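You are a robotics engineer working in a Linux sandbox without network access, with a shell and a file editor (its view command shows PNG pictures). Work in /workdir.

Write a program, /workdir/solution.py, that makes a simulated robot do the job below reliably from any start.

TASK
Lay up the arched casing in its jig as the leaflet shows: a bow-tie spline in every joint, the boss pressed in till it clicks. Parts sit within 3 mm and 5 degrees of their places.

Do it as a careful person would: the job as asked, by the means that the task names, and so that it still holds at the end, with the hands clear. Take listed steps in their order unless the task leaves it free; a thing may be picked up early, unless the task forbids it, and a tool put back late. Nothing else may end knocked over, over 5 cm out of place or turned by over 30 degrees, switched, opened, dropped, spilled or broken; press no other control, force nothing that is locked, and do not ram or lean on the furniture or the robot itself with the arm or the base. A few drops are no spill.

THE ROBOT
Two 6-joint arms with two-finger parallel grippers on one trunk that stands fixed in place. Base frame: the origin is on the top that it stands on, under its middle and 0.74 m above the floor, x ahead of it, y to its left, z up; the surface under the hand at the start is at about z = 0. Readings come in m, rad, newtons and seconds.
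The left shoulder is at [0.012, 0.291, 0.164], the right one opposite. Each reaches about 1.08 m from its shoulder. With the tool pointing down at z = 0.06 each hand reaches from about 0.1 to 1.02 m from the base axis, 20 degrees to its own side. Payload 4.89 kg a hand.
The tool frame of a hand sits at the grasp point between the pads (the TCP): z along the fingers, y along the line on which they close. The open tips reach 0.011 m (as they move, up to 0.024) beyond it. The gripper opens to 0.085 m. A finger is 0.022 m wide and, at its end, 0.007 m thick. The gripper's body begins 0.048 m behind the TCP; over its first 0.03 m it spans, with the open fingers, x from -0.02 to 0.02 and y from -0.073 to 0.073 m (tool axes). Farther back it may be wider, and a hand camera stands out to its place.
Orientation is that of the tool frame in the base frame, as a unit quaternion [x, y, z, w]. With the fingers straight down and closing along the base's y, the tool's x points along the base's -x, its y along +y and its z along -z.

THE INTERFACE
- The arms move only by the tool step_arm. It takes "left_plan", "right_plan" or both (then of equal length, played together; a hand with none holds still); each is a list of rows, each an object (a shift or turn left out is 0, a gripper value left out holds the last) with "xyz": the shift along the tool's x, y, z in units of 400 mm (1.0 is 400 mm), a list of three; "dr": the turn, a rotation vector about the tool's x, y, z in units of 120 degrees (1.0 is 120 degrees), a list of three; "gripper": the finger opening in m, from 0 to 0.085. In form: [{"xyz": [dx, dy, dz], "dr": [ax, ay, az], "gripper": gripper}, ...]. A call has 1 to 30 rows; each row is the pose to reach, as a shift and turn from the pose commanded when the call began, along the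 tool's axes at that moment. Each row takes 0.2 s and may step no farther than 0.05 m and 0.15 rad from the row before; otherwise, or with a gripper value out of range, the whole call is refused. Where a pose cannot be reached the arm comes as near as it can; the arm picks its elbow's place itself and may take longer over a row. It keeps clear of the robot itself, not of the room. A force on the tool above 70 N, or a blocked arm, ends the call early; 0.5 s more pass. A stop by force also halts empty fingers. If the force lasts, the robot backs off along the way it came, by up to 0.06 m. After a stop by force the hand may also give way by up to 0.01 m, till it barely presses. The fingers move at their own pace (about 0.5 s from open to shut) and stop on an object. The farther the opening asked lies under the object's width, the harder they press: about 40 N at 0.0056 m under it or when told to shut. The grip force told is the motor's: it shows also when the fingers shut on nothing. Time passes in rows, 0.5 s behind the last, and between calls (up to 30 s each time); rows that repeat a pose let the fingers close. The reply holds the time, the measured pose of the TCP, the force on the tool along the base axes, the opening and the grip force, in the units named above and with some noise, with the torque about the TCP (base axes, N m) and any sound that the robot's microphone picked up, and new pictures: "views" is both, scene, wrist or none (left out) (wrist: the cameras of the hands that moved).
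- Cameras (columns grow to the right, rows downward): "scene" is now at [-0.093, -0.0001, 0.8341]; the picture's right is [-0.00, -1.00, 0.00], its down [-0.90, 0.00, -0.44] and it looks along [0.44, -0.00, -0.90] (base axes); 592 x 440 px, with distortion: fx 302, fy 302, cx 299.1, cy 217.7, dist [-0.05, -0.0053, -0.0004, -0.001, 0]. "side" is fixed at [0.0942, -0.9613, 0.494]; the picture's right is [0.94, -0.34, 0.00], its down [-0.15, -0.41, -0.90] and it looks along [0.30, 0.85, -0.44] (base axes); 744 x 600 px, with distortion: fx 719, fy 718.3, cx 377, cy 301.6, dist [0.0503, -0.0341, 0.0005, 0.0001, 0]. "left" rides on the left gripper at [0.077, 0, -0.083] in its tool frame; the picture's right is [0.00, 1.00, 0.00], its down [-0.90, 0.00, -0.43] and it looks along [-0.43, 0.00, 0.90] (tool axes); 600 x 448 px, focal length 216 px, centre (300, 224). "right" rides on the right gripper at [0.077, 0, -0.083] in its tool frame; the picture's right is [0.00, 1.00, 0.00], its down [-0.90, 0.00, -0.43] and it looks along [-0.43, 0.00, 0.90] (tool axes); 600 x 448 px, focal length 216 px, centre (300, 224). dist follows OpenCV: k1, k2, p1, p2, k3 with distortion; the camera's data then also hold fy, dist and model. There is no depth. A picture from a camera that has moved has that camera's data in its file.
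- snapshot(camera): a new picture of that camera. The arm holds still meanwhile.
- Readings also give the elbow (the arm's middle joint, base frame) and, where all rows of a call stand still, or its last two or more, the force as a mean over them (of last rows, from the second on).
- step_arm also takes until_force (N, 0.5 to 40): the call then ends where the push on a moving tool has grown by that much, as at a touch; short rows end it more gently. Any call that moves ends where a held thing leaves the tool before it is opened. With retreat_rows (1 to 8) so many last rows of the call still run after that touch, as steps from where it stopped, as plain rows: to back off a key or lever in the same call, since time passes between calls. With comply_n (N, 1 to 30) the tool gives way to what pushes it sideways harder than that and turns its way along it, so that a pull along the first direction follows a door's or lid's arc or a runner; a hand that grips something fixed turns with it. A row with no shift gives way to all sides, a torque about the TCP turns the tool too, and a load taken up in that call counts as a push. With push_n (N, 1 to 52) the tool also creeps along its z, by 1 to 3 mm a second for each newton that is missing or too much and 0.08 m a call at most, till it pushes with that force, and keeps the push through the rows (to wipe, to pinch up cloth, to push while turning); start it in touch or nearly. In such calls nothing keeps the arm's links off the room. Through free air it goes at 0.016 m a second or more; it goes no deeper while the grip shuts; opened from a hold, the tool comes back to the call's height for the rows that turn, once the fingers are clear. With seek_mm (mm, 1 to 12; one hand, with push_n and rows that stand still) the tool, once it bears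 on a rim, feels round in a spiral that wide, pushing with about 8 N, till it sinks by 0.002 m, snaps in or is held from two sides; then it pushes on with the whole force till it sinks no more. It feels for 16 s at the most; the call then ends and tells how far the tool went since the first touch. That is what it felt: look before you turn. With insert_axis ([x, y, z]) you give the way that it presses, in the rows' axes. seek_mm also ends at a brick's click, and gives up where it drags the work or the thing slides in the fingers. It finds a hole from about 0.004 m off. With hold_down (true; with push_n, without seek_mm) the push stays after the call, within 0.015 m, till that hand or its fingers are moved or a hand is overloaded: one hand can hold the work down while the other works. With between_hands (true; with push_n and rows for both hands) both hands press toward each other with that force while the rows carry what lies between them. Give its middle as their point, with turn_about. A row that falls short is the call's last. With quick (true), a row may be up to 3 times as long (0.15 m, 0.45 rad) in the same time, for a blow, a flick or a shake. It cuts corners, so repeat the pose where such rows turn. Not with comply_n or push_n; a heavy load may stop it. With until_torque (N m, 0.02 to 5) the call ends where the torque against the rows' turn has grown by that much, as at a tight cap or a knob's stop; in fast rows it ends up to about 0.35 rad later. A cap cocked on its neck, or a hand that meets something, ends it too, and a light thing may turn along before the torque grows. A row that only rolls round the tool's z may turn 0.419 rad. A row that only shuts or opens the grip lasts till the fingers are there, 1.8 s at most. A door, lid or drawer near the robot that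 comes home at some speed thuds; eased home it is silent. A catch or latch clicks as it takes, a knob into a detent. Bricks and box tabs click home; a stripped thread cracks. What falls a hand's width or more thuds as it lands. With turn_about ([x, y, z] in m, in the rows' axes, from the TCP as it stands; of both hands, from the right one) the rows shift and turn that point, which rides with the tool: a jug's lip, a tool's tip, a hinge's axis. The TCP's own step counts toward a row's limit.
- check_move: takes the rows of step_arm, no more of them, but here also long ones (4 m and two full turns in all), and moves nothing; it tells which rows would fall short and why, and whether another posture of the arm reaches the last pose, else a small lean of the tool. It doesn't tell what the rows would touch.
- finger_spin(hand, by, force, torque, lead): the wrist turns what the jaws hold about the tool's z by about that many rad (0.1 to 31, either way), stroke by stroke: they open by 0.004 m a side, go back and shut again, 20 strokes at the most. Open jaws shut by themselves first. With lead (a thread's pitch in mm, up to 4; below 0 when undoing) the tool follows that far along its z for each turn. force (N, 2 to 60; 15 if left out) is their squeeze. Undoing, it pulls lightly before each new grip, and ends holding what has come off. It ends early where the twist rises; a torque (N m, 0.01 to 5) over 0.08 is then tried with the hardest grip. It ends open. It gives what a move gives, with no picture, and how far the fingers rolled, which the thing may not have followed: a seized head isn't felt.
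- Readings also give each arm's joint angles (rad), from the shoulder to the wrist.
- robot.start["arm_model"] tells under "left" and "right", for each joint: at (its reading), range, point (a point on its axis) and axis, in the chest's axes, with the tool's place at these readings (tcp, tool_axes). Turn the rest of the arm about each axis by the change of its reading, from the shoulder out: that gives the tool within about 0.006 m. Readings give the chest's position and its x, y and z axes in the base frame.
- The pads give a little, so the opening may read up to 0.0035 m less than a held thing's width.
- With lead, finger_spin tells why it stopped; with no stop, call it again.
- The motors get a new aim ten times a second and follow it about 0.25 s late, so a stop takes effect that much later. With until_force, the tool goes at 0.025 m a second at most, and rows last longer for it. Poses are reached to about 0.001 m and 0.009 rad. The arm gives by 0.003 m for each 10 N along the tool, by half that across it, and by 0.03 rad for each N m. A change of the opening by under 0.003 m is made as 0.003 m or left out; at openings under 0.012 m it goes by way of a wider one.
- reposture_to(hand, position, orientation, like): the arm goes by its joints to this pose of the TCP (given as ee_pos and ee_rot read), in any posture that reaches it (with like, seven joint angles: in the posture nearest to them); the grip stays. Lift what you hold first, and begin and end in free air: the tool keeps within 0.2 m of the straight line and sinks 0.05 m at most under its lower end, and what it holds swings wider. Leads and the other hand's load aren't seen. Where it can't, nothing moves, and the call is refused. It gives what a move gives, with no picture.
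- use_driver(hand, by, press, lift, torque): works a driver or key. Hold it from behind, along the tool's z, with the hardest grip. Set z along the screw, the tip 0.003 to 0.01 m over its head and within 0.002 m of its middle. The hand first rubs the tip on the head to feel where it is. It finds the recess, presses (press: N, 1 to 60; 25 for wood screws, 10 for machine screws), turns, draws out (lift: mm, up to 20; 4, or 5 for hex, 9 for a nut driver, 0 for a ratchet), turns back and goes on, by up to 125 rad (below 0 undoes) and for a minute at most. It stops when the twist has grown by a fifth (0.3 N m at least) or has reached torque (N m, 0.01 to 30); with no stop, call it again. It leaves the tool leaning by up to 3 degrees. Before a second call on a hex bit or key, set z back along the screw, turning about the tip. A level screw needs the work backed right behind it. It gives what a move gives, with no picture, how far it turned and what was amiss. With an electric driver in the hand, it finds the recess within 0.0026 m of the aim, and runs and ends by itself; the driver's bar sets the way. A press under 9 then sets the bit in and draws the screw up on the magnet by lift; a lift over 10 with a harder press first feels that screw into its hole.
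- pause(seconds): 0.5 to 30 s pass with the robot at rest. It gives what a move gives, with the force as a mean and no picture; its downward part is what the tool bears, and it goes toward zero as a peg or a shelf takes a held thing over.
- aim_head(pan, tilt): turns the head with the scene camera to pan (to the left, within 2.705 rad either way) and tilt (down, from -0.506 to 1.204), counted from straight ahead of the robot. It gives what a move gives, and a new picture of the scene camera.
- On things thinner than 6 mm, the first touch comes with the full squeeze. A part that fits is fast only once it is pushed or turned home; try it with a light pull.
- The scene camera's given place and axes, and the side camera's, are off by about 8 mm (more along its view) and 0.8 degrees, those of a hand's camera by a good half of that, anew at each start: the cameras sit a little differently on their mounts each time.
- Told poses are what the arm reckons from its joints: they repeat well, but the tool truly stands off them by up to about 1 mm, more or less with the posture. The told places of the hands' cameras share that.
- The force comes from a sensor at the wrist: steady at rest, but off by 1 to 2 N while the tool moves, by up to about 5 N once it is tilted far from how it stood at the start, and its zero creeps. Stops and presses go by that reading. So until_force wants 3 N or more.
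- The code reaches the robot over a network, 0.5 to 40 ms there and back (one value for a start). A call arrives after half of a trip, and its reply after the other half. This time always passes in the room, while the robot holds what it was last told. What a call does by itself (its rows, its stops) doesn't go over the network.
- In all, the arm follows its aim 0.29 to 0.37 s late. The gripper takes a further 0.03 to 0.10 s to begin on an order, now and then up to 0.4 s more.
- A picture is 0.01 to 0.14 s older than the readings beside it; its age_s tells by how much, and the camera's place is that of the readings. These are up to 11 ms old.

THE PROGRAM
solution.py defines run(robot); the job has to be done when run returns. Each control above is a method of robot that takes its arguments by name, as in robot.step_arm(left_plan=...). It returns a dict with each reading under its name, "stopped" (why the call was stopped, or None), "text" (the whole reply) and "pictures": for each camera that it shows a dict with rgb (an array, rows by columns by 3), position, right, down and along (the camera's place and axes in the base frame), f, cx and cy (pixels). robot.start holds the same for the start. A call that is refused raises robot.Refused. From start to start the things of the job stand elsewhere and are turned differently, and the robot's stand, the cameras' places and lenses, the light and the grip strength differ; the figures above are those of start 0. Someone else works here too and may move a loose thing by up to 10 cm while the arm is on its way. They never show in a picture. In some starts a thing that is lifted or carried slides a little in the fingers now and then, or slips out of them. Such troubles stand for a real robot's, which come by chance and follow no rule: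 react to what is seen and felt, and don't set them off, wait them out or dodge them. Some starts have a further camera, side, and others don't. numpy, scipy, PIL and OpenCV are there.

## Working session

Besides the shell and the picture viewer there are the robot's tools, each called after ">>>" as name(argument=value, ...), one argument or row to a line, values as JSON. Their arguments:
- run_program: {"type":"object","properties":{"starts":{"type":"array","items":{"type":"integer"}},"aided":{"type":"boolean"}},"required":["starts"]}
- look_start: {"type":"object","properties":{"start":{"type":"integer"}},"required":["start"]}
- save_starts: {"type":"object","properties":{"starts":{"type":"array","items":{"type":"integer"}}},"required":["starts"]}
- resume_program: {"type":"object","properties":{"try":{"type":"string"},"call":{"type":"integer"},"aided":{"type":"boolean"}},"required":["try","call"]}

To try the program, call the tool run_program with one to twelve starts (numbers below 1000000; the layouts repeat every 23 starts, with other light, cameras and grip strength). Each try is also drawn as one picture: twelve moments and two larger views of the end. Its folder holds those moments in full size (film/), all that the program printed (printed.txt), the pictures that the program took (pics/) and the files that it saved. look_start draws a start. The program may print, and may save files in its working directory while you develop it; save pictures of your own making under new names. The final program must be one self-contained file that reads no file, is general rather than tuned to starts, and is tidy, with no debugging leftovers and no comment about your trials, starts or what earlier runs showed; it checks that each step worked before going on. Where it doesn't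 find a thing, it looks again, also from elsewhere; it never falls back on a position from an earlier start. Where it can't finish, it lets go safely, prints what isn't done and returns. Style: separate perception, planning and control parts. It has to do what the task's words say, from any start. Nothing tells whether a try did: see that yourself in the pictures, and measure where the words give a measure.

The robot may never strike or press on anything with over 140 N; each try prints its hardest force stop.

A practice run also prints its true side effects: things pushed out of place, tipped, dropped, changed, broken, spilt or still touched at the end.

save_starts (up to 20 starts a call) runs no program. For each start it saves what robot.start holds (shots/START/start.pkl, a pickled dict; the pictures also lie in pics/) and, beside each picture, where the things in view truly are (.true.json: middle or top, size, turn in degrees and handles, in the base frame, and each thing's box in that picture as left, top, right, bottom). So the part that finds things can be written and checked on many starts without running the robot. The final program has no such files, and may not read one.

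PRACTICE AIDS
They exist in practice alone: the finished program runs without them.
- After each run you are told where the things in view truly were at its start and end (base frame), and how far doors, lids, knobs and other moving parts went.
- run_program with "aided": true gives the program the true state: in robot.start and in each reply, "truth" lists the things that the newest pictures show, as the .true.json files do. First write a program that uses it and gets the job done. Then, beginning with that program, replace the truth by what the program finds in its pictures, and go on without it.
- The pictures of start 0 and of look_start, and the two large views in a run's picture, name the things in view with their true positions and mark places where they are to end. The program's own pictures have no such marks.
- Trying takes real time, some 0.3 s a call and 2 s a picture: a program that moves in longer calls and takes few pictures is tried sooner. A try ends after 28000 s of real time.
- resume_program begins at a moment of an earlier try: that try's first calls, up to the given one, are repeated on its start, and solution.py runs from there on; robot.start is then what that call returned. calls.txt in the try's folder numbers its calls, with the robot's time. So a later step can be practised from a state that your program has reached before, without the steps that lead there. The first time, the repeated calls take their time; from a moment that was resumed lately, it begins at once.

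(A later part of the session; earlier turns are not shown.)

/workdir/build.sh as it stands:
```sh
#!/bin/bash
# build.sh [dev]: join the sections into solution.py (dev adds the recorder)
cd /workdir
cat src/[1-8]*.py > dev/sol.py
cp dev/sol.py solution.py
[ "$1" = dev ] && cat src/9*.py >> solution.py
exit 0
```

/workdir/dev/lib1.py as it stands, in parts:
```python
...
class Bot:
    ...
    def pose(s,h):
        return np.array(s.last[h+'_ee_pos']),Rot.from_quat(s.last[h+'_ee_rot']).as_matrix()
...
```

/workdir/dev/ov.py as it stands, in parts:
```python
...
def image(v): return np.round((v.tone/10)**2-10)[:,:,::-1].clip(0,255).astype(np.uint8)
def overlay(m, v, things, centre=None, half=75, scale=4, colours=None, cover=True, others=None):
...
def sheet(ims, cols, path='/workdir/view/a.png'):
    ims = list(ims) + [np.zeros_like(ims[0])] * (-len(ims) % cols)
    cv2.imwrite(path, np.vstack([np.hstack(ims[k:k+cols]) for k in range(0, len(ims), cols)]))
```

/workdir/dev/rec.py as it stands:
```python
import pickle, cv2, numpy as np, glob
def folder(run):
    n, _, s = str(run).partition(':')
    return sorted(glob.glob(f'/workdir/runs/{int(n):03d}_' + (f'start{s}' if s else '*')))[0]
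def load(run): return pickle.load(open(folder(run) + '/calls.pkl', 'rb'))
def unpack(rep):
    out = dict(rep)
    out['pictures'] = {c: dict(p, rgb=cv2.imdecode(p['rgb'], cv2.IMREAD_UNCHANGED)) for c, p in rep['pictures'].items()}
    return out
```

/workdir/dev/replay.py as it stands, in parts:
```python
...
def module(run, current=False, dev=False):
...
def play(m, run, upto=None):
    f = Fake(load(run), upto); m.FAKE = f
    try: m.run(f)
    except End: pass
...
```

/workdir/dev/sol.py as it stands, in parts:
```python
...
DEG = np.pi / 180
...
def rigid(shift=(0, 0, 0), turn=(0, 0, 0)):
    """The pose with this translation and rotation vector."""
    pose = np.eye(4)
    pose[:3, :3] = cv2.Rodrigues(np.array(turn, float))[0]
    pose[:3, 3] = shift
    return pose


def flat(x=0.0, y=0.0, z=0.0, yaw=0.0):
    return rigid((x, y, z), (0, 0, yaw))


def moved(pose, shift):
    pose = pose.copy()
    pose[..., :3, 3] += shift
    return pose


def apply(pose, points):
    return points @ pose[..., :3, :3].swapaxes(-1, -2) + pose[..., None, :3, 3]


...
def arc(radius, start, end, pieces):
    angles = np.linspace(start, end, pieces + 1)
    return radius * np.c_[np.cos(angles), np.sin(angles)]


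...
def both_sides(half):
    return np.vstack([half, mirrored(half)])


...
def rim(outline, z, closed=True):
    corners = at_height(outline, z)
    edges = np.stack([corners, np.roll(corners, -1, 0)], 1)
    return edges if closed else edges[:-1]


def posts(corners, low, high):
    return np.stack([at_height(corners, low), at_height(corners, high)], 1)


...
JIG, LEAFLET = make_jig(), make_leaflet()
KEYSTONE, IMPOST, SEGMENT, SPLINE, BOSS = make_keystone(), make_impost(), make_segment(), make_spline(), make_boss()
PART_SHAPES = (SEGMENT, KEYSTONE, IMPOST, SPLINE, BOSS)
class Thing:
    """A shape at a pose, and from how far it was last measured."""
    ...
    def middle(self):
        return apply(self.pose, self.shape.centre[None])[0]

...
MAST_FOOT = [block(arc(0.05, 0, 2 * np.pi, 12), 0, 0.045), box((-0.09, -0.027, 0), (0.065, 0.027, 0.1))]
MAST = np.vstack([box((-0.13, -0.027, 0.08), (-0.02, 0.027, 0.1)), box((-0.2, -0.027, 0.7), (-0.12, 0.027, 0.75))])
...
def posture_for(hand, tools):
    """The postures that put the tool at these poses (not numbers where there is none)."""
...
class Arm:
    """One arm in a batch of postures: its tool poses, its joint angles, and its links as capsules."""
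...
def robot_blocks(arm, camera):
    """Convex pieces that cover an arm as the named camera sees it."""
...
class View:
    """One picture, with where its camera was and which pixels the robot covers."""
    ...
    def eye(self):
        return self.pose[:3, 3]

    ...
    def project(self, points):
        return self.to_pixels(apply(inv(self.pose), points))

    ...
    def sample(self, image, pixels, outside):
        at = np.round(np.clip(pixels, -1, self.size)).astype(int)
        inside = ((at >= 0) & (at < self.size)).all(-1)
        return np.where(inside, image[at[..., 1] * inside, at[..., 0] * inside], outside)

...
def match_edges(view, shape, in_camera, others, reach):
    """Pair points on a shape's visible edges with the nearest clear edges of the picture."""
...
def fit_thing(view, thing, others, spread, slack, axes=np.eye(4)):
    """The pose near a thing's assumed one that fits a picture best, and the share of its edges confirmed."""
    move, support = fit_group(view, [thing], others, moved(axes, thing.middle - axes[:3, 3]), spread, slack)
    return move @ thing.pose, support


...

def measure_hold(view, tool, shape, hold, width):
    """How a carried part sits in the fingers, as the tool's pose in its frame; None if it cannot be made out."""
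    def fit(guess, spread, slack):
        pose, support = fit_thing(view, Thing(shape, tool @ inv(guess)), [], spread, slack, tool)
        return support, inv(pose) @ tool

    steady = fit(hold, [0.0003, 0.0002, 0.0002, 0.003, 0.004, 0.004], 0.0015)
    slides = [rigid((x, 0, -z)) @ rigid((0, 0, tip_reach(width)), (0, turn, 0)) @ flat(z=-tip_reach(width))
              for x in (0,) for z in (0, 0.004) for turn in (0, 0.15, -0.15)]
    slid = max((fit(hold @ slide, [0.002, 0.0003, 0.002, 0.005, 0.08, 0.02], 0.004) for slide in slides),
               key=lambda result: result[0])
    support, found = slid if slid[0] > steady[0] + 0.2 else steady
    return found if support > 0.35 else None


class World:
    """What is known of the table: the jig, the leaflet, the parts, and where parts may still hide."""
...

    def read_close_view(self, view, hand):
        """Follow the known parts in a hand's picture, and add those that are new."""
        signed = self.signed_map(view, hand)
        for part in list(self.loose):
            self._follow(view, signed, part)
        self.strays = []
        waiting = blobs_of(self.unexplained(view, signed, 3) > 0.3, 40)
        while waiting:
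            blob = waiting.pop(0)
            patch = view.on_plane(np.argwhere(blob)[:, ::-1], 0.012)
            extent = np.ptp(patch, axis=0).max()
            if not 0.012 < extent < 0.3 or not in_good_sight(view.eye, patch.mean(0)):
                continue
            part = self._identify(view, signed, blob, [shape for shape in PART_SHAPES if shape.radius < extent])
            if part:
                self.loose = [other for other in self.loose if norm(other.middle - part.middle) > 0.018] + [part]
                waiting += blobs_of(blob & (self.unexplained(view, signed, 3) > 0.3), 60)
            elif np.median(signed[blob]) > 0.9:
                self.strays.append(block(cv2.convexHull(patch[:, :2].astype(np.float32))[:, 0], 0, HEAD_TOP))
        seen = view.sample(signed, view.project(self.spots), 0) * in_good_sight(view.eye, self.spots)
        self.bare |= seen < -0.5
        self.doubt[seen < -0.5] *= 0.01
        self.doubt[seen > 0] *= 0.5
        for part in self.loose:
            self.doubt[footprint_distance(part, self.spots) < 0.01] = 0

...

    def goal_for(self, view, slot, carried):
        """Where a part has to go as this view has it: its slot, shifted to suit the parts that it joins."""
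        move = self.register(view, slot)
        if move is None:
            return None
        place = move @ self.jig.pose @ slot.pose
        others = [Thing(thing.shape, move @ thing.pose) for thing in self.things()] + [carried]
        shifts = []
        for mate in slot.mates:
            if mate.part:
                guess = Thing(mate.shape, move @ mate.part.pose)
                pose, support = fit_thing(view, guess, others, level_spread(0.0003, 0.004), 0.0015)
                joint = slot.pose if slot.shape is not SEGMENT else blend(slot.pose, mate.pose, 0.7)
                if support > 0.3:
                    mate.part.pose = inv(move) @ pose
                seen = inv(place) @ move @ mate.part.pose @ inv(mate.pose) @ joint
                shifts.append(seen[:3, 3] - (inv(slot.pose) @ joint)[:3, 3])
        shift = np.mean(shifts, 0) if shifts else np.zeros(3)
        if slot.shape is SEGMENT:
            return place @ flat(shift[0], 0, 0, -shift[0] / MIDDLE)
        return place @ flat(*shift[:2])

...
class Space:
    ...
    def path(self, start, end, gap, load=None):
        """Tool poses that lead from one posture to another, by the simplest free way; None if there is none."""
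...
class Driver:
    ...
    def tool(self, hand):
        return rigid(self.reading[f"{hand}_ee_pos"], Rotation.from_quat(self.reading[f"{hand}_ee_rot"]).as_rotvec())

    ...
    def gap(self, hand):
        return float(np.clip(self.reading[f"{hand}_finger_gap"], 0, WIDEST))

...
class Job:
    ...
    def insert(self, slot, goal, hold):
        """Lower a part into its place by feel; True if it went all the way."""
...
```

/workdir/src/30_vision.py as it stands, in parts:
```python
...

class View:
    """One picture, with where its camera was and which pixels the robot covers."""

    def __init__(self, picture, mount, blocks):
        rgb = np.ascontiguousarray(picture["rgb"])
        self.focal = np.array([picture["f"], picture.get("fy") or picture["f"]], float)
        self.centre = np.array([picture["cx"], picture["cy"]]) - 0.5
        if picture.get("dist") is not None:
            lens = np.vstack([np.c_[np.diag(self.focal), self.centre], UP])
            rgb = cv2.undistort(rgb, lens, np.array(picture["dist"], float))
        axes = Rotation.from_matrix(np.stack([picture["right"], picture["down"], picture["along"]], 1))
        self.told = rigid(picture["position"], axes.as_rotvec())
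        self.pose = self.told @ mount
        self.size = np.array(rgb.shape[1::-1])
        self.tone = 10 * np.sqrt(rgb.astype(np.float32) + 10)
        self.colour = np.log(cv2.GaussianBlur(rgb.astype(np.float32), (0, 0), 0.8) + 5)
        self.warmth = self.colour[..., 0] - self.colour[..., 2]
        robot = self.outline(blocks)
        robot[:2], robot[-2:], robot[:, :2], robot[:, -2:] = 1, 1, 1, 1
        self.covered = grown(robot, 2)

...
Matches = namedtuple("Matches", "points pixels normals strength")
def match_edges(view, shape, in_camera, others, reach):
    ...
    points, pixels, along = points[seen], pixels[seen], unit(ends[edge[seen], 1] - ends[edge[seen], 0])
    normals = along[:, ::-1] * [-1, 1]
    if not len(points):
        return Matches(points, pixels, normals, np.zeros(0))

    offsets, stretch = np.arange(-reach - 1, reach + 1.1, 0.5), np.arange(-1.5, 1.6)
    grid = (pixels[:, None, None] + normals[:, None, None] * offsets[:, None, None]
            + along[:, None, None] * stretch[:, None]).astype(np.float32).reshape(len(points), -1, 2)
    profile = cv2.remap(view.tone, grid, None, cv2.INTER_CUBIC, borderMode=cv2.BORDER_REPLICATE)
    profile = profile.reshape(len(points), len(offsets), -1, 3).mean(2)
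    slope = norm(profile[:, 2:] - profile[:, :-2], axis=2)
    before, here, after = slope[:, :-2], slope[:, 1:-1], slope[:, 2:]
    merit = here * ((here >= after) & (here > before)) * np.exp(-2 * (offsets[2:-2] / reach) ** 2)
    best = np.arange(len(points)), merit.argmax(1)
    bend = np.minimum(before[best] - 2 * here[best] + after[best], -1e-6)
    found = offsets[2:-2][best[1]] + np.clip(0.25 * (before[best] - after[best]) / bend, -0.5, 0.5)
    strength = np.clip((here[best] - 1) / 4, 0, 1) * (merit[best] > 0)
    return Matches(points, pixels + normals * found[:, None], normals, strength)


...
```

```bash
cd /workdir/dev; cat > collect.py <<'EOF'
"""Store the inputs of the perception calls of recorded runs: data/<run>.pkl"""
from replay import *
import os, copy
os.makedirs('data', exist_ok=True)
for run in sys.argv[1:]:
    m = module(run); out = []
    def tap(owner, name, pack):
        f = getattr(owner, name)
        def g(*a):
            e = pack(*a); r = f(*a)
            e.update(kind=name, call=m.FAKE.k, truth=m.FAKE.log[m.FAKE.k][2].get('truth')); out.append(e); return r
        setattr(owner, name, g)
    vf = m.Job.view; last = {}
    def view(j, camera, picture=None, arms=None):
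        picture = picture or j.driver.picture(camera); arms = arms or j.arms()
        last.update(cam=camera, picture=dict(picture, rgb=cv2.imencode('.png', picture['rgb'])[1]), mount=j.mounts[camera].copy(), tools={h: j.driver.tool(h) for h in m.HANDS}, gaps={h: j.driver.gap(h) for h in m.HANDS}, arm_tools={a.hand: (a.tools[0], a.gap) for a in arms})
        return vf(j, camera, picture, arms)
    m.Job.view = view
    def world(w): return dict(table=w.table, jig=w.jig.pose.copy(), leaflet=w.leaflet.pose, placed={s.name: s.part.pose.copy() for s in w.slots if s.part}, loose=[(p.shape.name, p.pose.copy(), p.seen_from) for p in w.loose], blue=copy.deepcopy(w.blue))
    tap(m, 'measure_hold', lambda v, t, s, h, w, *more: dict(last, tool=t, shape=s.name, hold=h, width=w))
    tap(m.World, 'goal_for', lambda w, v, s, c: dict(last, world=world(w), slot=s.name, carried=c.pose))
    tap(m.World, 'inspect', lambda w, v, s, *g: dict(last, world=world(w), slot=s.name))
    tap(m.World, 'read_close_view', lambda w, v, h: dict(last, world=world(w)))
    play(m, run)
    pickle.dump(out, open(f'data/{run.replace(":", "_")}.pkl', 'wb')); print(run, len(out))
EOF
cat > ds.py <<'EOF'
import sys, glob, pickle, cv2, numpy as np
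sys.path.insert(0, '/workdir/dev')
import sol as m
from sol import *
from ov import *
np.set_printoptions(precision=2, suppress=True, linewidth=200)
SH = {s.name: s for s in PART_SHAPES}
def entries(kind=None, pattern='*'):
    for f in sorted(glob.glob(f'/workdir/dev/data/{pattern}.pkl')):
        for e in pickle.load(open(f, 'rb')):
            if kind in (None, e['kind']): yield dict(e, run=f.split('/')[-1][:-4])
def view_of(e, mount=None):
    arms = [Arm(h, posture_for(h, t), g) for h, (t, g) in e['arm_tools'].items()]
    pic = dict(e['picture'], rgb=cv2.imdecode(e['picture']['rgb'], cv2.IMREAD_UNCHANGED))
    return View(pic, e['mount'] if mount is None else mount, [b for a in arms for b in robot_blocks(a, e['cam'])] + MAST_FOOT + [MAST])
def world_of(e):
    w = e['world']; W = World(w['table'], Thing(JIG, w['jig'].copy()), Thing(LEAFLET, w['leaflet']))
    for s in W.slots:
        if s.name in w['placed']: s.part = Thing(s.shape, w['placed'][s.name].copy())
    W.loose = [Thing(SH[n], p.copy(), d) for n, p, d in w['loose']]; W.blue = {k: list(v) for k, v in w['blue'].items()}
    return W
def true_near(e, thing):
    c = [t for t in e['truth'] or [] if thing.shape.name in t['name']]
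    return min(c, key=lambda t: norm(t['centre'] - thing.middle)) if c else None
EOF
(python collect.py 9:0 9:1 > /tmp/c1.txt 2>&1 &  python collect.py 9:3 9:4; wait; cat /tmp/c1.txt)
cat > t_hold.py <<'EOF'
from ds import *
ims=[]
for e in entries('measure_hold'):
    if e['shape']!=sys.argv[1]: continue
    v=view_of(e); a=Thing(SH[e['shape']], e['tool']@inv(e['hold'])); t=true_near(e,a)
    print(e['run'],e['call'],e['width'],'true-assumed (tool axes)',(t['centre']-a.middle)@e['tool'][:3,:3]*1000,t['tilt'])
    ims.append(overlay(m,v,[a],a.middle,36,5,others=[],cover=False))
sheet(ims[:12],4)
EOF
python t_hold.py spline
```

```text
9:3 72
9:4 69
9:0 68
9:1 74
9_0 183 0.036 true-assumed (tool axes) [-0.23  0.37  0.2 ] 0
9_0 202 0.036 true-assumed (tool axes) [ 0.24 -0.01  0.1 ] 1
9_0 222 0.036 true-assumed (tool axes) [ 0.75  0.03 -0.01] 1
9_0 245 0.036 true-assumed (tool axes) [0.79 0.47 0.2 ] 0
9_0 263 0.036 true-assumed (tool axes) [ 0.13  0.01 -0.5 ] 0
9_0 279 0.036 true-assumed (tool axes) [ 0.37 -0.14 -0.17] 0
9_1 184 0.036 true-assumed (tool axes) [-0.66  0.34 -0.5 ] 0
9_1 204 0.036 true-assumed (tool axes) [-0.28 -0.26  0.49] 0
9_1 224 0.0166 true-assumed (tool axes) [-0.71  0.47 -0.11] 0
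9_1 240 0.036 true-assumed (tool axes) [ 1.58 -0.52 -0.76] 4
9_1 265 0.036 true-assumed (tool axes) [ 0.33 -0.    0.34] 0
9_1 310 0.0166 true-assumed (tool axes) [ 1.17  0.36 -1.1 ] 1
9_3 170 0.036 true-assumed (tool axes) [0.51 0.27 0.4 ] 1
9_3 189 0.036 true-assumed (tool axes) [-0.32  0.21  0.1 ] 0
9_3 207 0.036 true-assumed (tool axes) [ 0.49 -0.55  0.3 ] 1
9_3 229 0.036 true-assumed (tool axes) [ 0.25 -0.27  0.09] 0
9_3 247 0.036 true-assumed (tool axes) [-0.39 -0.29  2.  ] 1
9_3 284 0.036 true-assumed (tool axes) [0.82 0.12 0.29] 0
9_4 171 0.036 true-assumed (tool axes) [-0.08 -0.07  0.1 ] 0
9_4 190 0.036 true-assumed (tool axes) [-0.57  0.18 -0.1 ] 0
9_4 206 0.036 true-assumed (tool axes) [-0.82  0.23  0.37] 1
9_4 224 0.036 true-assumed (tool axes) [-0.69  0.13 -0.19] 0
9_4 245 0.0166 true-assumed (tool axes) [-0.04  0.35 -0.2 ] 0
9_4 277 0.036 true-assumed (tool axes) [-1.16  0.33  0.21] 0
```

View /workdir/view/a.png

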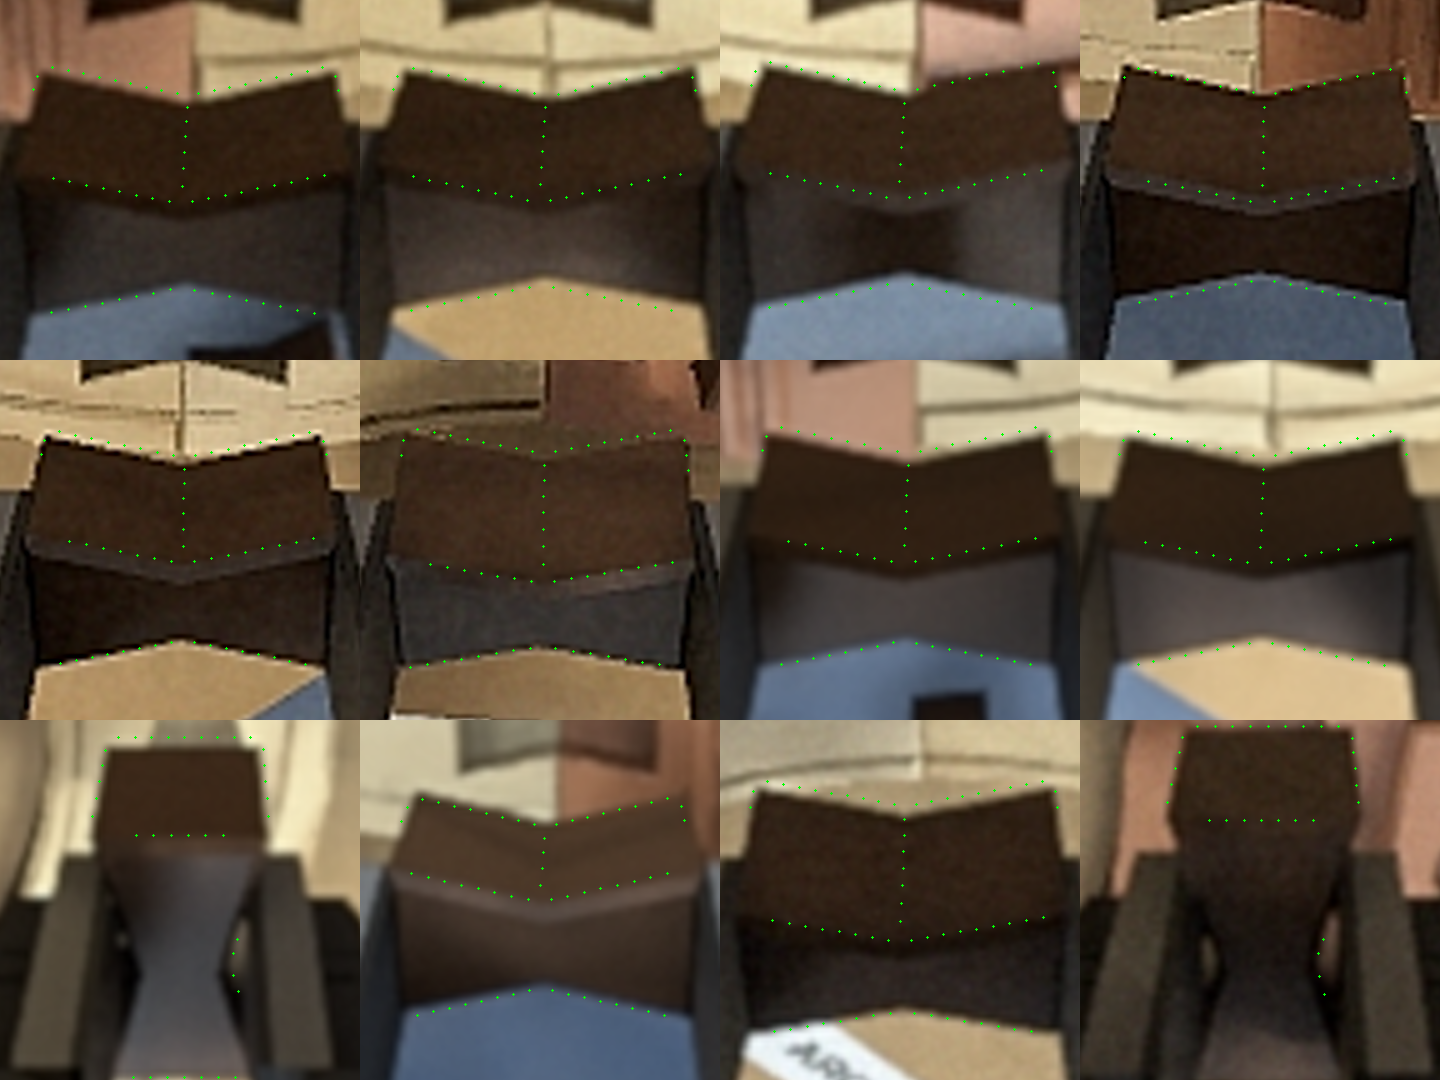

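```bash
cd /workdir/dev; cat > slides.py <<'EOF'
"""Changes of the true hold during carries, from aided runs."""
import sys
from rec import *
from scipy.spatial.transform import Rotation
np.set_printoptions(precision=0, suppress=True)
for run in sys.argv[1:]:
    log=load(run); prev=None; n=0; out=[]
    for k,(name,kw,r) in enumerate(log):
        if name!='step_arm' or not r.get('truth'): continue
        h='left' if 'left_plan' in kw else 'right'
        if 'left the tool' in r['text']: out.append(f"  #{k} DROP {prev and prev[0]} at {r[h+'_ee_pos']} rows {len(kw[h+'_plan'])} {r['stopped'][:20]}")
        if not (r[h+'_gripper_force']>10 and r[h+'_finger_gap']>.008): prev=None; continue
        R=Rotation.from_quat(r[h+'_ee_rot']).as_matrix(); p=np.array(r[h+'_ee_pos'])
        t=min(r['truth'],key=lambda t:np.linalg.norm(t['centre']-p)); c=(t['centre']-p)@R*1000
        if np.linalg.norm(c)>70: continue
        yaw=(t['yaw']-np.degrees(np.arctan2(R[1,1],R[0,1])))
        cur=(t['name'].split()[-1],c,t['tilt'],round(np.degrees(np.arccos(-R[2,2]))),p[2],r['clock'])
        if prev is None: n+=1
        elif (np.linalg.norm(c-prev[1])>1.7 or abs(cur[2]-prev[2])>2 and abs(cur[3]-prev[3])<2) and 'push_n' not in kw and not r['stopped']:
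            out.append(f"  #{k} {cur[0]} moved {c-prev[1]} tilt {prev[2]}->{cur[2]} lean {prev[3]}->{cur[3]} z {prev[4]}->{cur[4]} dt {cur[5]-prev[5]:.1f}")
        prev=cur
    print(run,n,'carries'); out and print('\n'.join(out))
EOF
python slides.py 9:0 9:1 9:3 9:4
cat > t_bias.py <<'EOF'
from ds import *
E=[e for e in entries('measure_hold') if e['shape']=='spline' and e['width']>.03]
for e in E:
    v=view_of(e); a=Thing(SPLINE, e['tool']@inv(e['hold'])); rgb=image(v).astype(np.float32); row=[]
    s=np.sign((inv(a.pose)@v.pose)[0,3])
    for g in (0.5,1,2.2):
        im=(rgb+10*(g<1))**g; res=[]
        for x,z in ((s,0.0005),(-s,0.023)):
            ys=np.r_[-0.014:-0.003:12j,0.003:0.014:12j]; P=np.c_[x*(0.0056+abs(ys)*0.0044/0.018),ys,0*ys+z]
            px=v.project(apply(a.pose,P)); off=np.arange(-4,4.01,.1)
            G=(px[:,None]+off[:,None]*[0,1]).astype(np.float32)
            prof=cv2.remap(im,G,None,cv2.INTER_CUBIC).mean(0); d=norm(np.gradient(prof,axis=0),axis=1); w=np.maximum(d-.4*d.max(),0)
            c=(w*off).sum()/w.sum(); res+= [c]; width=(d>.5*d.max()).sum()*.1
        row.append(res[1]-res[0])
    print(e['run'],e['cam'],'fwhm %.1f'%width,np.array(row))
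EOF
python t_bias.py
```

```text
9:0 14 carries
9_0 right fwhm 2.0 [-2.22 -1.89 -1.16]
9_0 right fwhm 2.0 [-2.38 -2.06 -1.4 ]
9_0 right fwhm 2.0 [-2.03 -1.74 -1.14]
9_0 left fwhm 1.1 [-1.32 -1.28 -1.18]
9_0 left fwhm 1.1 [-1.18 -1.1  -0.92]
9_0 left fwhm 1.2 [-1.01 -1.   -0.93]
9_1 right fwhm 1.9 [-2.23 -1.92 -1.24]
9_1 right fwhm 1.9 [-2.45 -2.05 -1.28]
9_1 right fwhm 1.9 [-0.18  0.15  0.94]
9_1 left fwhm 1.7 [-2.47 -2.07 -1.27]
9_3 left fwhm 1.2 [-1.66 -1.47 -1.19]
9_3 left fwhm 1.3 [-1.55 -1.35 -1.08]
9_3 left fwhm 1.4 [-1.85 -1.64 -1.32]
9_3 left fwhm 1.3 [-1.32 -1.21 -1.  ]
9_3 left fwhm 1.4 [-2.25 -2.11 -1.86]
9_3 left fwhm 1.3 [-1.29 -1.25 -1.14]
9_4 right fwhm 1.4 [-1.62 -1.36 -0.86]
9_4 right fwhm 1.4 [-1.63 -1.35 -0.88]
9_4 right fwhm 1.5 [-1.54 -1.26 -0.85]
9_4 right fwhm 1.5 [-1.53 -1.3  -0.89]
9_4 right fwhm 1.7 [-1.72 -1.55 -1.23]/workdir/dev/slides.py:17: RuntimeWarning: invalid value encountered in arccos
  cur=(t['name'].split()[-1],c,t['tilt'],round(np.degrees(np.arccos(-R[2,2]))),p[2],r['clock'])
Traceback (most recent call last):
  File "/workdir/dev/slides.py", line 17, in <module>
    cur=(t['name'].split()[-1],c,t['tilt'],round(np.degrees(np.arccos(-R[2,2]))),p[2],r['clock'])
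                                           ~~~~~^^^^^^^^^^^^^^^^^^^^^^^^^^^^^^^^
ValueError: cannot convert float NaN to integer
```

```bash
cd /workdir/dev; sed -i 's/np.arccos(-R\[2,2\])/np.arccos(min(1,-R[2,2]))/' slides.py; python slides.py 9:0 9:1 9:3 9:4
cat > t_boss.py <<'EOF'
from ds import *
ims=[]
for e in entries():
    if e['kind']=='measure_hold' and e['shape']=='boss':
        v=view_of(e); a=Thing(BOSS, e['tool']@inv(e['hold'])); t=true_near(e,a)
        print(e['run'],e['call'],'true-assumed (tool axes)',(t['centre']-a.middle)@e['tool'][:3,:3]*1000,t['tilt'], v.eye-a.middle)
        ims.append(overlay(m,v,[a],a.middle,36,5,others=[],cover=False))
for e in entries('read_close_view'):
    t=[t for t in e['truth'] if 'boss' in t['name']]
    if not t: continue
    v=view_of(e); c=np.array(t[0]['centre']); d=v.eye-c; p=v.project(c[None])
    if norm(d)<.24 and not v.sample(v.covered,p,True)[0]:
        print(e['run'],e['call'],d); a=Thing(BOSS,flat(c[0],c[1],t[0]['foot_top_z'][0]))
        ims.append(overlay(m,v,[],a.middle,22,8,others=[],cover=False)); ims[-1]=cv2.resize(ims[-1],(360,360))
sheet(ims[:12],4)
EOF
python t_boss.py
```

```text
9:0 14 carries
9:1 16 carries
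  #296 spline moved [-2. -0.  0.] tilt 90->19 lean 52->40 z 0.0795->0.0867 dt 4.7
  #337 DROP boss at [0.4466, -0.1596, 0.117] rows 5 stopped in row 5 (ri
9:3 15 carries
  #246 spline moved [-0.  0.  3.] tilt 0->1 lean 0->0 z 0.096->0.1257 dt 4.2
  #266 DROP spline at [0.4894, -0.3128, 0.1029] rows 20 stopped in row 5 (ri
9:4 15 carries
  #298 boss moved [-2. -1.  0.] tilt 1->0 lean 0->0 z 0.095->0.1191 dt 4.7
9_0 301 true-assumed (tool axes) [-1.24  0.1  -0.81] 7 [0.04 0.06 0.11]
9_1 328 true-assumed (tool axes) [ 0.94  0.63 -0.72] 4 [0.   0.04 0.14]
9_1 339 true-assumed (tool axes) [-12.89  -0.8   51.79] 20 [0.   0.02 0.14]
9_3 303 true-assumed (tool axes) [ 0.67  0.4  -0.5 ] 0 [0.07 0.04 0.11]
9_4 300 true-assumed (tool axes) [ 0.59 -0.49 -1.4 ] 1 [ 0.04 -0.07  0.11]
9_0 56 [-0.09  0.02  0.16]
9_0 194 [0.1  0.03 0.17]
9_0 294 [-0.06  0.04  0.17]
9_1 197 [ 0.07 -0.13  0.17]
9_1 233 [0.02 0.12 0.19]
9_1 257 [0.11 0.12 0.15]
9_1 321 [-0.03  0.    0.2 ]
9_3 44 [-0.01 -0.13  0.16]
9_3 182 [-0.03  0.05  0.17]
9_3 240 [-0.09 -0.13  0.17]
9_3 296 [-0.05  0.06  0.17]
9_4 238 [-0.13  0.08  0.17]
9_4 292 [0.05 0.06 0.17]
```

View /workdir/view/a.png

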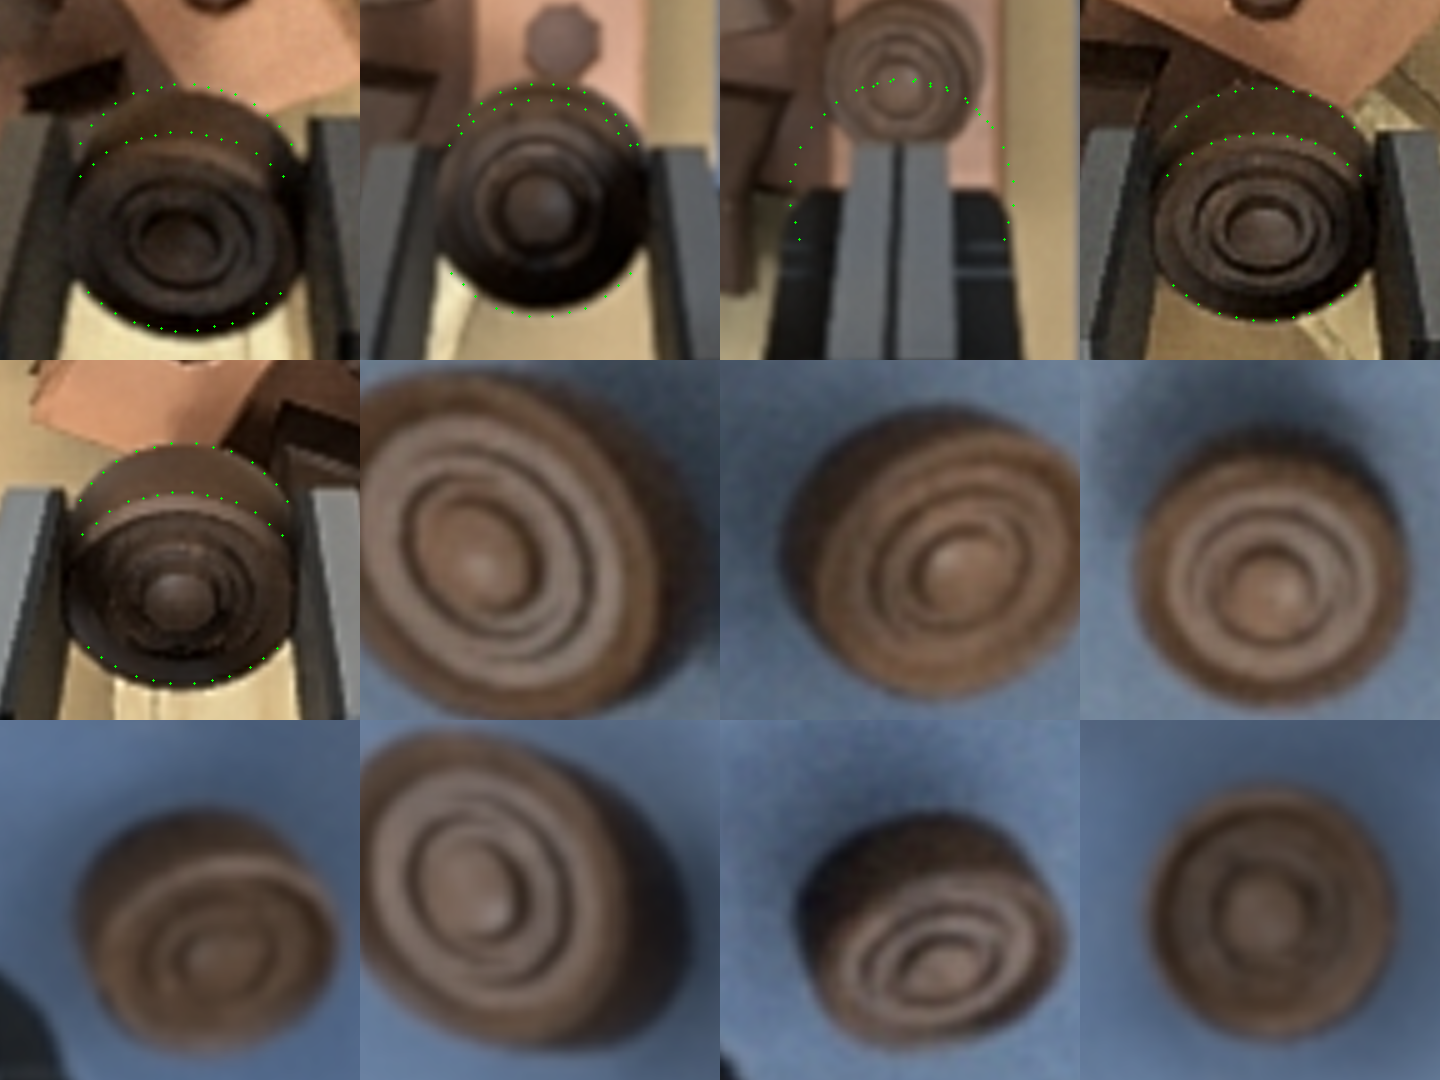

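```bash
cd /workdir; python - <<'EOF'
p='src/30_vision.py'; s=open(p).read()
s=s.replace("""        self.tone = 10 * np.sqrt(rgb.astype(np.float32) + 10)
""","""        self.light = (rgb.astype(np.float32) + 10) ** GAMMA
""")
s=s.replace("""class View:
""","""GAMMA = 2.2


class View:
""",1)
old=s[s.index("    profile = cv2.remap(view.tone"):s.index("    return Matches(points, pixels + normals * found")]
new='''    light = cv2.remap(view.light, grid, None, cv2.INTER_CUBIC, borderMode=cv2.BORDER_REPLICATE)
    light = np.maximum(light.reshape(len(points), len(offsets), -1, 3).mean(2), 100)
    # Blur acts on linear light, so an edge is placed in that; how clear it is shows better in compressed tones.
    slope, contrast = (norm(tones[:, 2:] - tones[:, :-2], axis=2) for tones in (light, 10 * light ** (0.5 / GAMMA)))
    before, here, after, contrast = slope[:, :-2], slope[:, 1:-1], slope[:, 2:], contrast[:, 1:-1]
    merit = contrast * ((here >= after) & (here > before)) * np.exp(-2 * (offsets[2:-2] / reach) ** 2)
    best = np.arange(len(points)), merit.argmax(1)
    bend = np.minimum(before[best] - 2 * here[best] + after[best], -1e-6)
    found = offsets[2:-2][best[1]] + np.clip(0.25 * (before[best] - after[best]) / bend, -0.5, 0.5)
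    strength = np.clip((contrast[best] - 1) / 4, 0, 1) * (merit[best] > 0)
'''
s=s.replace(old,new)
open(p,'w').write(s)
EOF
./build.sh dev; cd dev; sed -i 's|def image(v): return .*|def image(v): return np.round(v.light**(1/2.2)-10 if hasattr(v,"light") else (v.tone/10)**2-10)[:,:,::-1].clip(0,255).astype(np.uint8)|' ov.py
cat > t_calib.py <<'EOF'
"""Redo the calibration of recorded runs with the current code; store the mounts in data/mounts."""
from replay import *
import os
M = pickle.load(open('mounts.pkl','rb')) if os.path.exists('mounts.pkl') else {}
for run in sys.argv[1:]:
    m = module(run, True, True); f = m.Job.calibrate_hand
    def g(j, hand):
        r = f(j, hand); M[run.replace(':','_'), hand] = j.mounts[hand], j.world.jig.pose.copy()
        if hand == 'right': raise End
        return r
    m.Job.calibrate_hand = g; play(m, run)
pickle.dump(M, open('mounts.pkl','wb'))
EOF
python t_calib.py 9:0 9:1 9:3 9:4; grep calib ../runs/009*/log.txt | grep n5
```

```text
#17 calibrate n5 [ 0.9 -3.6 -6.8]mm [ 0.1 -0.1 -0.2]deg jig (256.1,-30.4,0.0 yaw-90.1 tilt0.0) support 0.81
#31 calibrate n5 [5.  2.  1.9]mm [ 0.1 -0.1  0.1]deg jig (256.0,-30.0,0.0 yaw-90.0 tilt0.0) support 0.76
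#17 calibrate n5 [4.1 1.9 2.9]mm [-0.5  0.   0.1]deg jig (256.1,-130.3,0.0 yaw-89.9 tilt0.0) support 0.75
#32 calibrate n5 [ 3.7 -4.9 -5.9]mm [ 0.1 -0.3 -0. ]deg jig (255.6,-130.2,0.0 yaw-89.9 tilt0.0) support 0.76
#17 calibrate n5 [ 1.2 -0.  -4. ]mm [-0.2 -0.4  0.1]deg jig (256.6,69.5,0.0 yaw-90.0 tilt0.0) support 0.80
#31 calibrate n5 [-2.3  1.6  2.3]mm [ 0.2  0.1 -0.1]deg jig (257.0,69.9,0.0 yaw-89.7 tilt0.0) support 0.78
#17 calibrate n5 [ 2.1 -2.4 -0.6]mm [-0.3 -0.2 -0.3]deg jig (255.3,-130.7,0.0 yaw-90.1 tilt0.0) support 0.78
#32 calibrate n5 [-4.2 -2.7  1.5]mm [ 0.   0.3 -0. ]deg jig (255.5,-131.1,0.0 yaw-90.0 tilt0.0) support 0.77
../runs/009_start0/log.txt:#17 calibrate n5 [ 1.  -3.7 -6.8]mm [ 0.1 -0.2 -0.2]deg jig (256.1,-30.4,0.0 yaw-90.1 tilt0.0) support 0.79
../runs/009_start0/log.txt:#31 calibrate n5 [5.1 1.8 2.2]mm [ 0.  -0.1 -0.1]deg jig (256.1,-30.3,0.0 yaw-89.7 tilt0.0) support 0.73
../runs/009_start1/log.txt:#17 calibrate n5 [4.2 2.2 3.3]mm [-0.4  0.  -0. ]deg jig (255.9,-130.4,0.0 yaw-89.8 tilt0.0) support 0.69
../runs/009_start1/log.txt:#32 calibrate n5 [ 4.  -4.9 -5.5]mm [ 0.1 -0.4  0.1]deg jig (255.6,-130.2,0.0 yaw-90.0 tilt0.0) support 0.71
../runs/009_start3/log.txt:#17 calibrate n5 [ 1.2 -0.1 -3.9]mm [-0.2 -0.4  0.1]deg jig (256.5,69.5,0.0 yaw-90.0 tilt0.0) support 0.79
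../runs/009_start3/log.txt:#31 calibrate n5 [-2.2  1.4  2.3]mm [ 0.1  0.1 -0.1]deg jig (257.0,69.9,0.0 yaw-89.7 tilt0.0) support 0.77
../runs/009_start4/log.txt:#17 calibrate n5 [ 2.1 -2.3 -0.4]mm [-0.3 -0.2 -0.4]deg jig (255.2,-130.8,0.0 yaw-90.0 tilt0.0) support 0.74
../runs/009_start4/log.txt:#32 calibrate n5 [-3.9 -3.   1.7]mm [-0.   0.3 -0.1]deg jig (255.5,-131.3,0.0 yaw-89.9 tilt0.0) support 0.73
```

```bash
cd /workdir/dev; cat >> ds.py <<'EOF'
import os
MOUNTS = pickle.load(open('/workdir/dev/mounts.pkl', 'rb')) if os.path.exists('/workdir/dev/mounts.pkl') else {}
def best_view(e): return view_of(e, MOUNTS.get((e['run'], e['cam']), [None])[0])
def true_thing(t):
    s = [s for s in PART_SHAPES if s.name in t['name']]
    if not s or t['tilt'] > 2: return None
    pose = flat(0, 0, 0, t['yaw'] * DEG); th = Thing(s[0], pose)
    th.pose = moved(pose, np.r_[np.array(t['centre'][:2]) - th.middle[:2], t['foot_top_z'][0]]); return th
EOF
cat > t_fitmodel.py <<'EOF'
from ds import *
name = sys.argv[1]; S = SH[name]; obs = []
for e in entries():
    if e['kind'] == 'goal_for': continue
    v = None
    if e['kind'] == 'measure_hold':
        a = Thing(S, e['tool'] @ inv(e['hold']))
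        if e['shape'] == name and norm(true_near(e, a)['centre'] - a.middle) < .0016 and true_near(e, a)['tilt'] < 2:
            obs.append([best_view(e), a.pose, [], [.0005, .0005, .0003, .005, .005, .01]])
        continue
    T = [t for t in map(true_thing, e['truth']) if t]
    for t in T:
        if t.shape is S and norm(t.middle - e['picture']['position']) < .23:
            v = v or best_view(e)
            if not v.sample(v.covered, v.project(t.middle[None]), True)[0]:
                obs.append([v, t.pose, [o for o in T if o is not t] + [Thing(JIG, e['world']['jig'])], [.001, .001, .0003, .002, .002, .02]])
obs = obs[::max(1, len(obs) // 90)]; print(len(obs), 'observations')
def sp(p):
    top, bot = (both_sides([[a, -l], [w, 0], [a, l]]) for a, w, l in (p[0:3], p[4:7])); c = both_sides([[p[8], -p[9]], [p[8], p[9]]])
    return np.vstack([rim(top, p[3]), rim(bot, p[7]), posts(c, .002, .022)])
def bo(p): return np.vstack([rim(arc(r, 0, 2 * np.pi, 16)[:-1], z) for r, z in p.reshape(-1, 2)])
make, p0 = {'spline': (sp, [9.5, 5, 17.5, 23.5, 9.5, 5, 17.5, .5, 10, 18]), 'boss': (bo, [13.2, 18.5, 13.6, 9, 8.2, 18.7, 5, 18.7])}[name]
p0 = np.array(p0) / 1000; p = p0.copy()
for it in range(5):
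    S.edges = make(p); H = np.eye(len(p)) / .001 ** 2; g = (p - p0) / .001 ** 2; sup = []; per = {}
    for o in obs:
        v, pose0, others, spread = o
        pose, s = fit_thing(v, Thing(S, pose0), others, spread, .002); sup.append(s)
        mm = match_edges(v, S, inv(v.pose) @ pose, others, 2.5)
        if len(mm.points) < 10: continue
        A, B = S.edges[:, 0], S.edges[:, 1]; d = B - A
        sh = ((mm.points[:, None] - A) * d).sum(2) / (d * d).sum(1); ed = norm(A + sh.clip(0, 1)[..., None] * d - mm.points[:, None], axis=2).argmin(1); sh = sh[np.arange(len(ed)), ed][:, None]
        def res(p, x):
            E = make(p); P = E[ed, 0] * (1 - sh) + E[ed, 1] * sh
            return ((v.project(apply(pose @ rigid(x[:3], x[3:]), P)) - mm.pixels) * mm.normals).sum(1)
        r = res(p, np.zeros(6)); Jp = np.stack([res(p + d, np.zeros(6)) - r for d in np.eye(len(p)) * 1e-5], 1) / 1e-5
        Jx = np.stack([res(p, d) - r for d in np.eye(6) * 1e-5], 1) / 1e-5
        w = mm.strength / (1 + (r / .5) ** 2); Hx = (Jx.T * w) @ Jx + np.diag(1 / np.array(spread) ** 2)
        C = (Jp.T * w) @ Jx; H += (Jp.T * w) @ Jp - C @ np.linalg.solve(Hx, C.T); g += (Jp.T * w) @ r
        for k in set(ed): per.setdefault(k // (6 if name == 'spline' else 16), []).extend((mm.strength * np.exp(-(r / 1) ** 2))[ed == k])
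    p = p - np.linalg.solve(H, g); print(p * 1000, 'support %.3f' % np.mean(sup), {int(k): round(float(np.mean(x)), 2) for k, x in per.items()})
EOF
(python t_fitmodel.py boss > /tmp/b.txt 2>&1 &  python t_fitmodel.py spline; wait; cat /tmp/b.txt)
```

```text
142 observations
[ 9.62  5.13 17.54 23.88  9.55  5.16 17.57  1.59 10.   18.01] support 0.730 {0: 0.68, 2: 0.78, 1: 0.83}
[ 9.82  5.33 17.69 23.61  9.67  5.26 17.78  1.71 10.03 18.06] support 0.776 {0: 0.72, 1: 0.92, 2: 0.82}
[ 9.97  5.48 17.88 23.4   9.81  5.37 17.89  1.77 10.05 18.08] support 0.833 {0: 0.8, 1: 0.93, 2: 0.85}
[10.06  5.55 18.04 23.39  9.92  5.47 17.95  1.91 10.05 18.08] support 0.873 {0: 0.86, 1: 0.92, 2: 0.86}
[10.08  5.56 18.08 23.37  9.95  5.5  17.98  1.95 10.05 18.08] support 0.888 {0: 0.88, 1: 0.92, 2: 0.87}
17 observations
[13.27 18.94 13.63  9.04  8.14 18.48  4.98 19.45] support 0.659 {0: 0.57, 1: 0.81, 2: 0.65, 3: 0.61}
[13.43 19.41 13.72  9.2   8.12 18.33  5.01 19.82] support 0.706 {0: 0.58, 1: 0.87, 2: 0.71, 3: 0.74}
[13.66 19.6  13.82  9.1   8.07 17.63  5.07 19.74] support 0.745 {0: 0.65, 1: 0.88, 2: 0.7, 3: 0.79}
[13.82 19.84 13.88  9.16  8.2  18.7   5.11 19.79] support 0.842 {0: 0.8, 1: 0.9, 3: 0.83}
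[13.88 19.8  13.9   9.05  8.21 18.    5.12 19.68] support 0.823 {0: 0.87, 1: 0.91, 2: 0.6, 3: 0.84}
```

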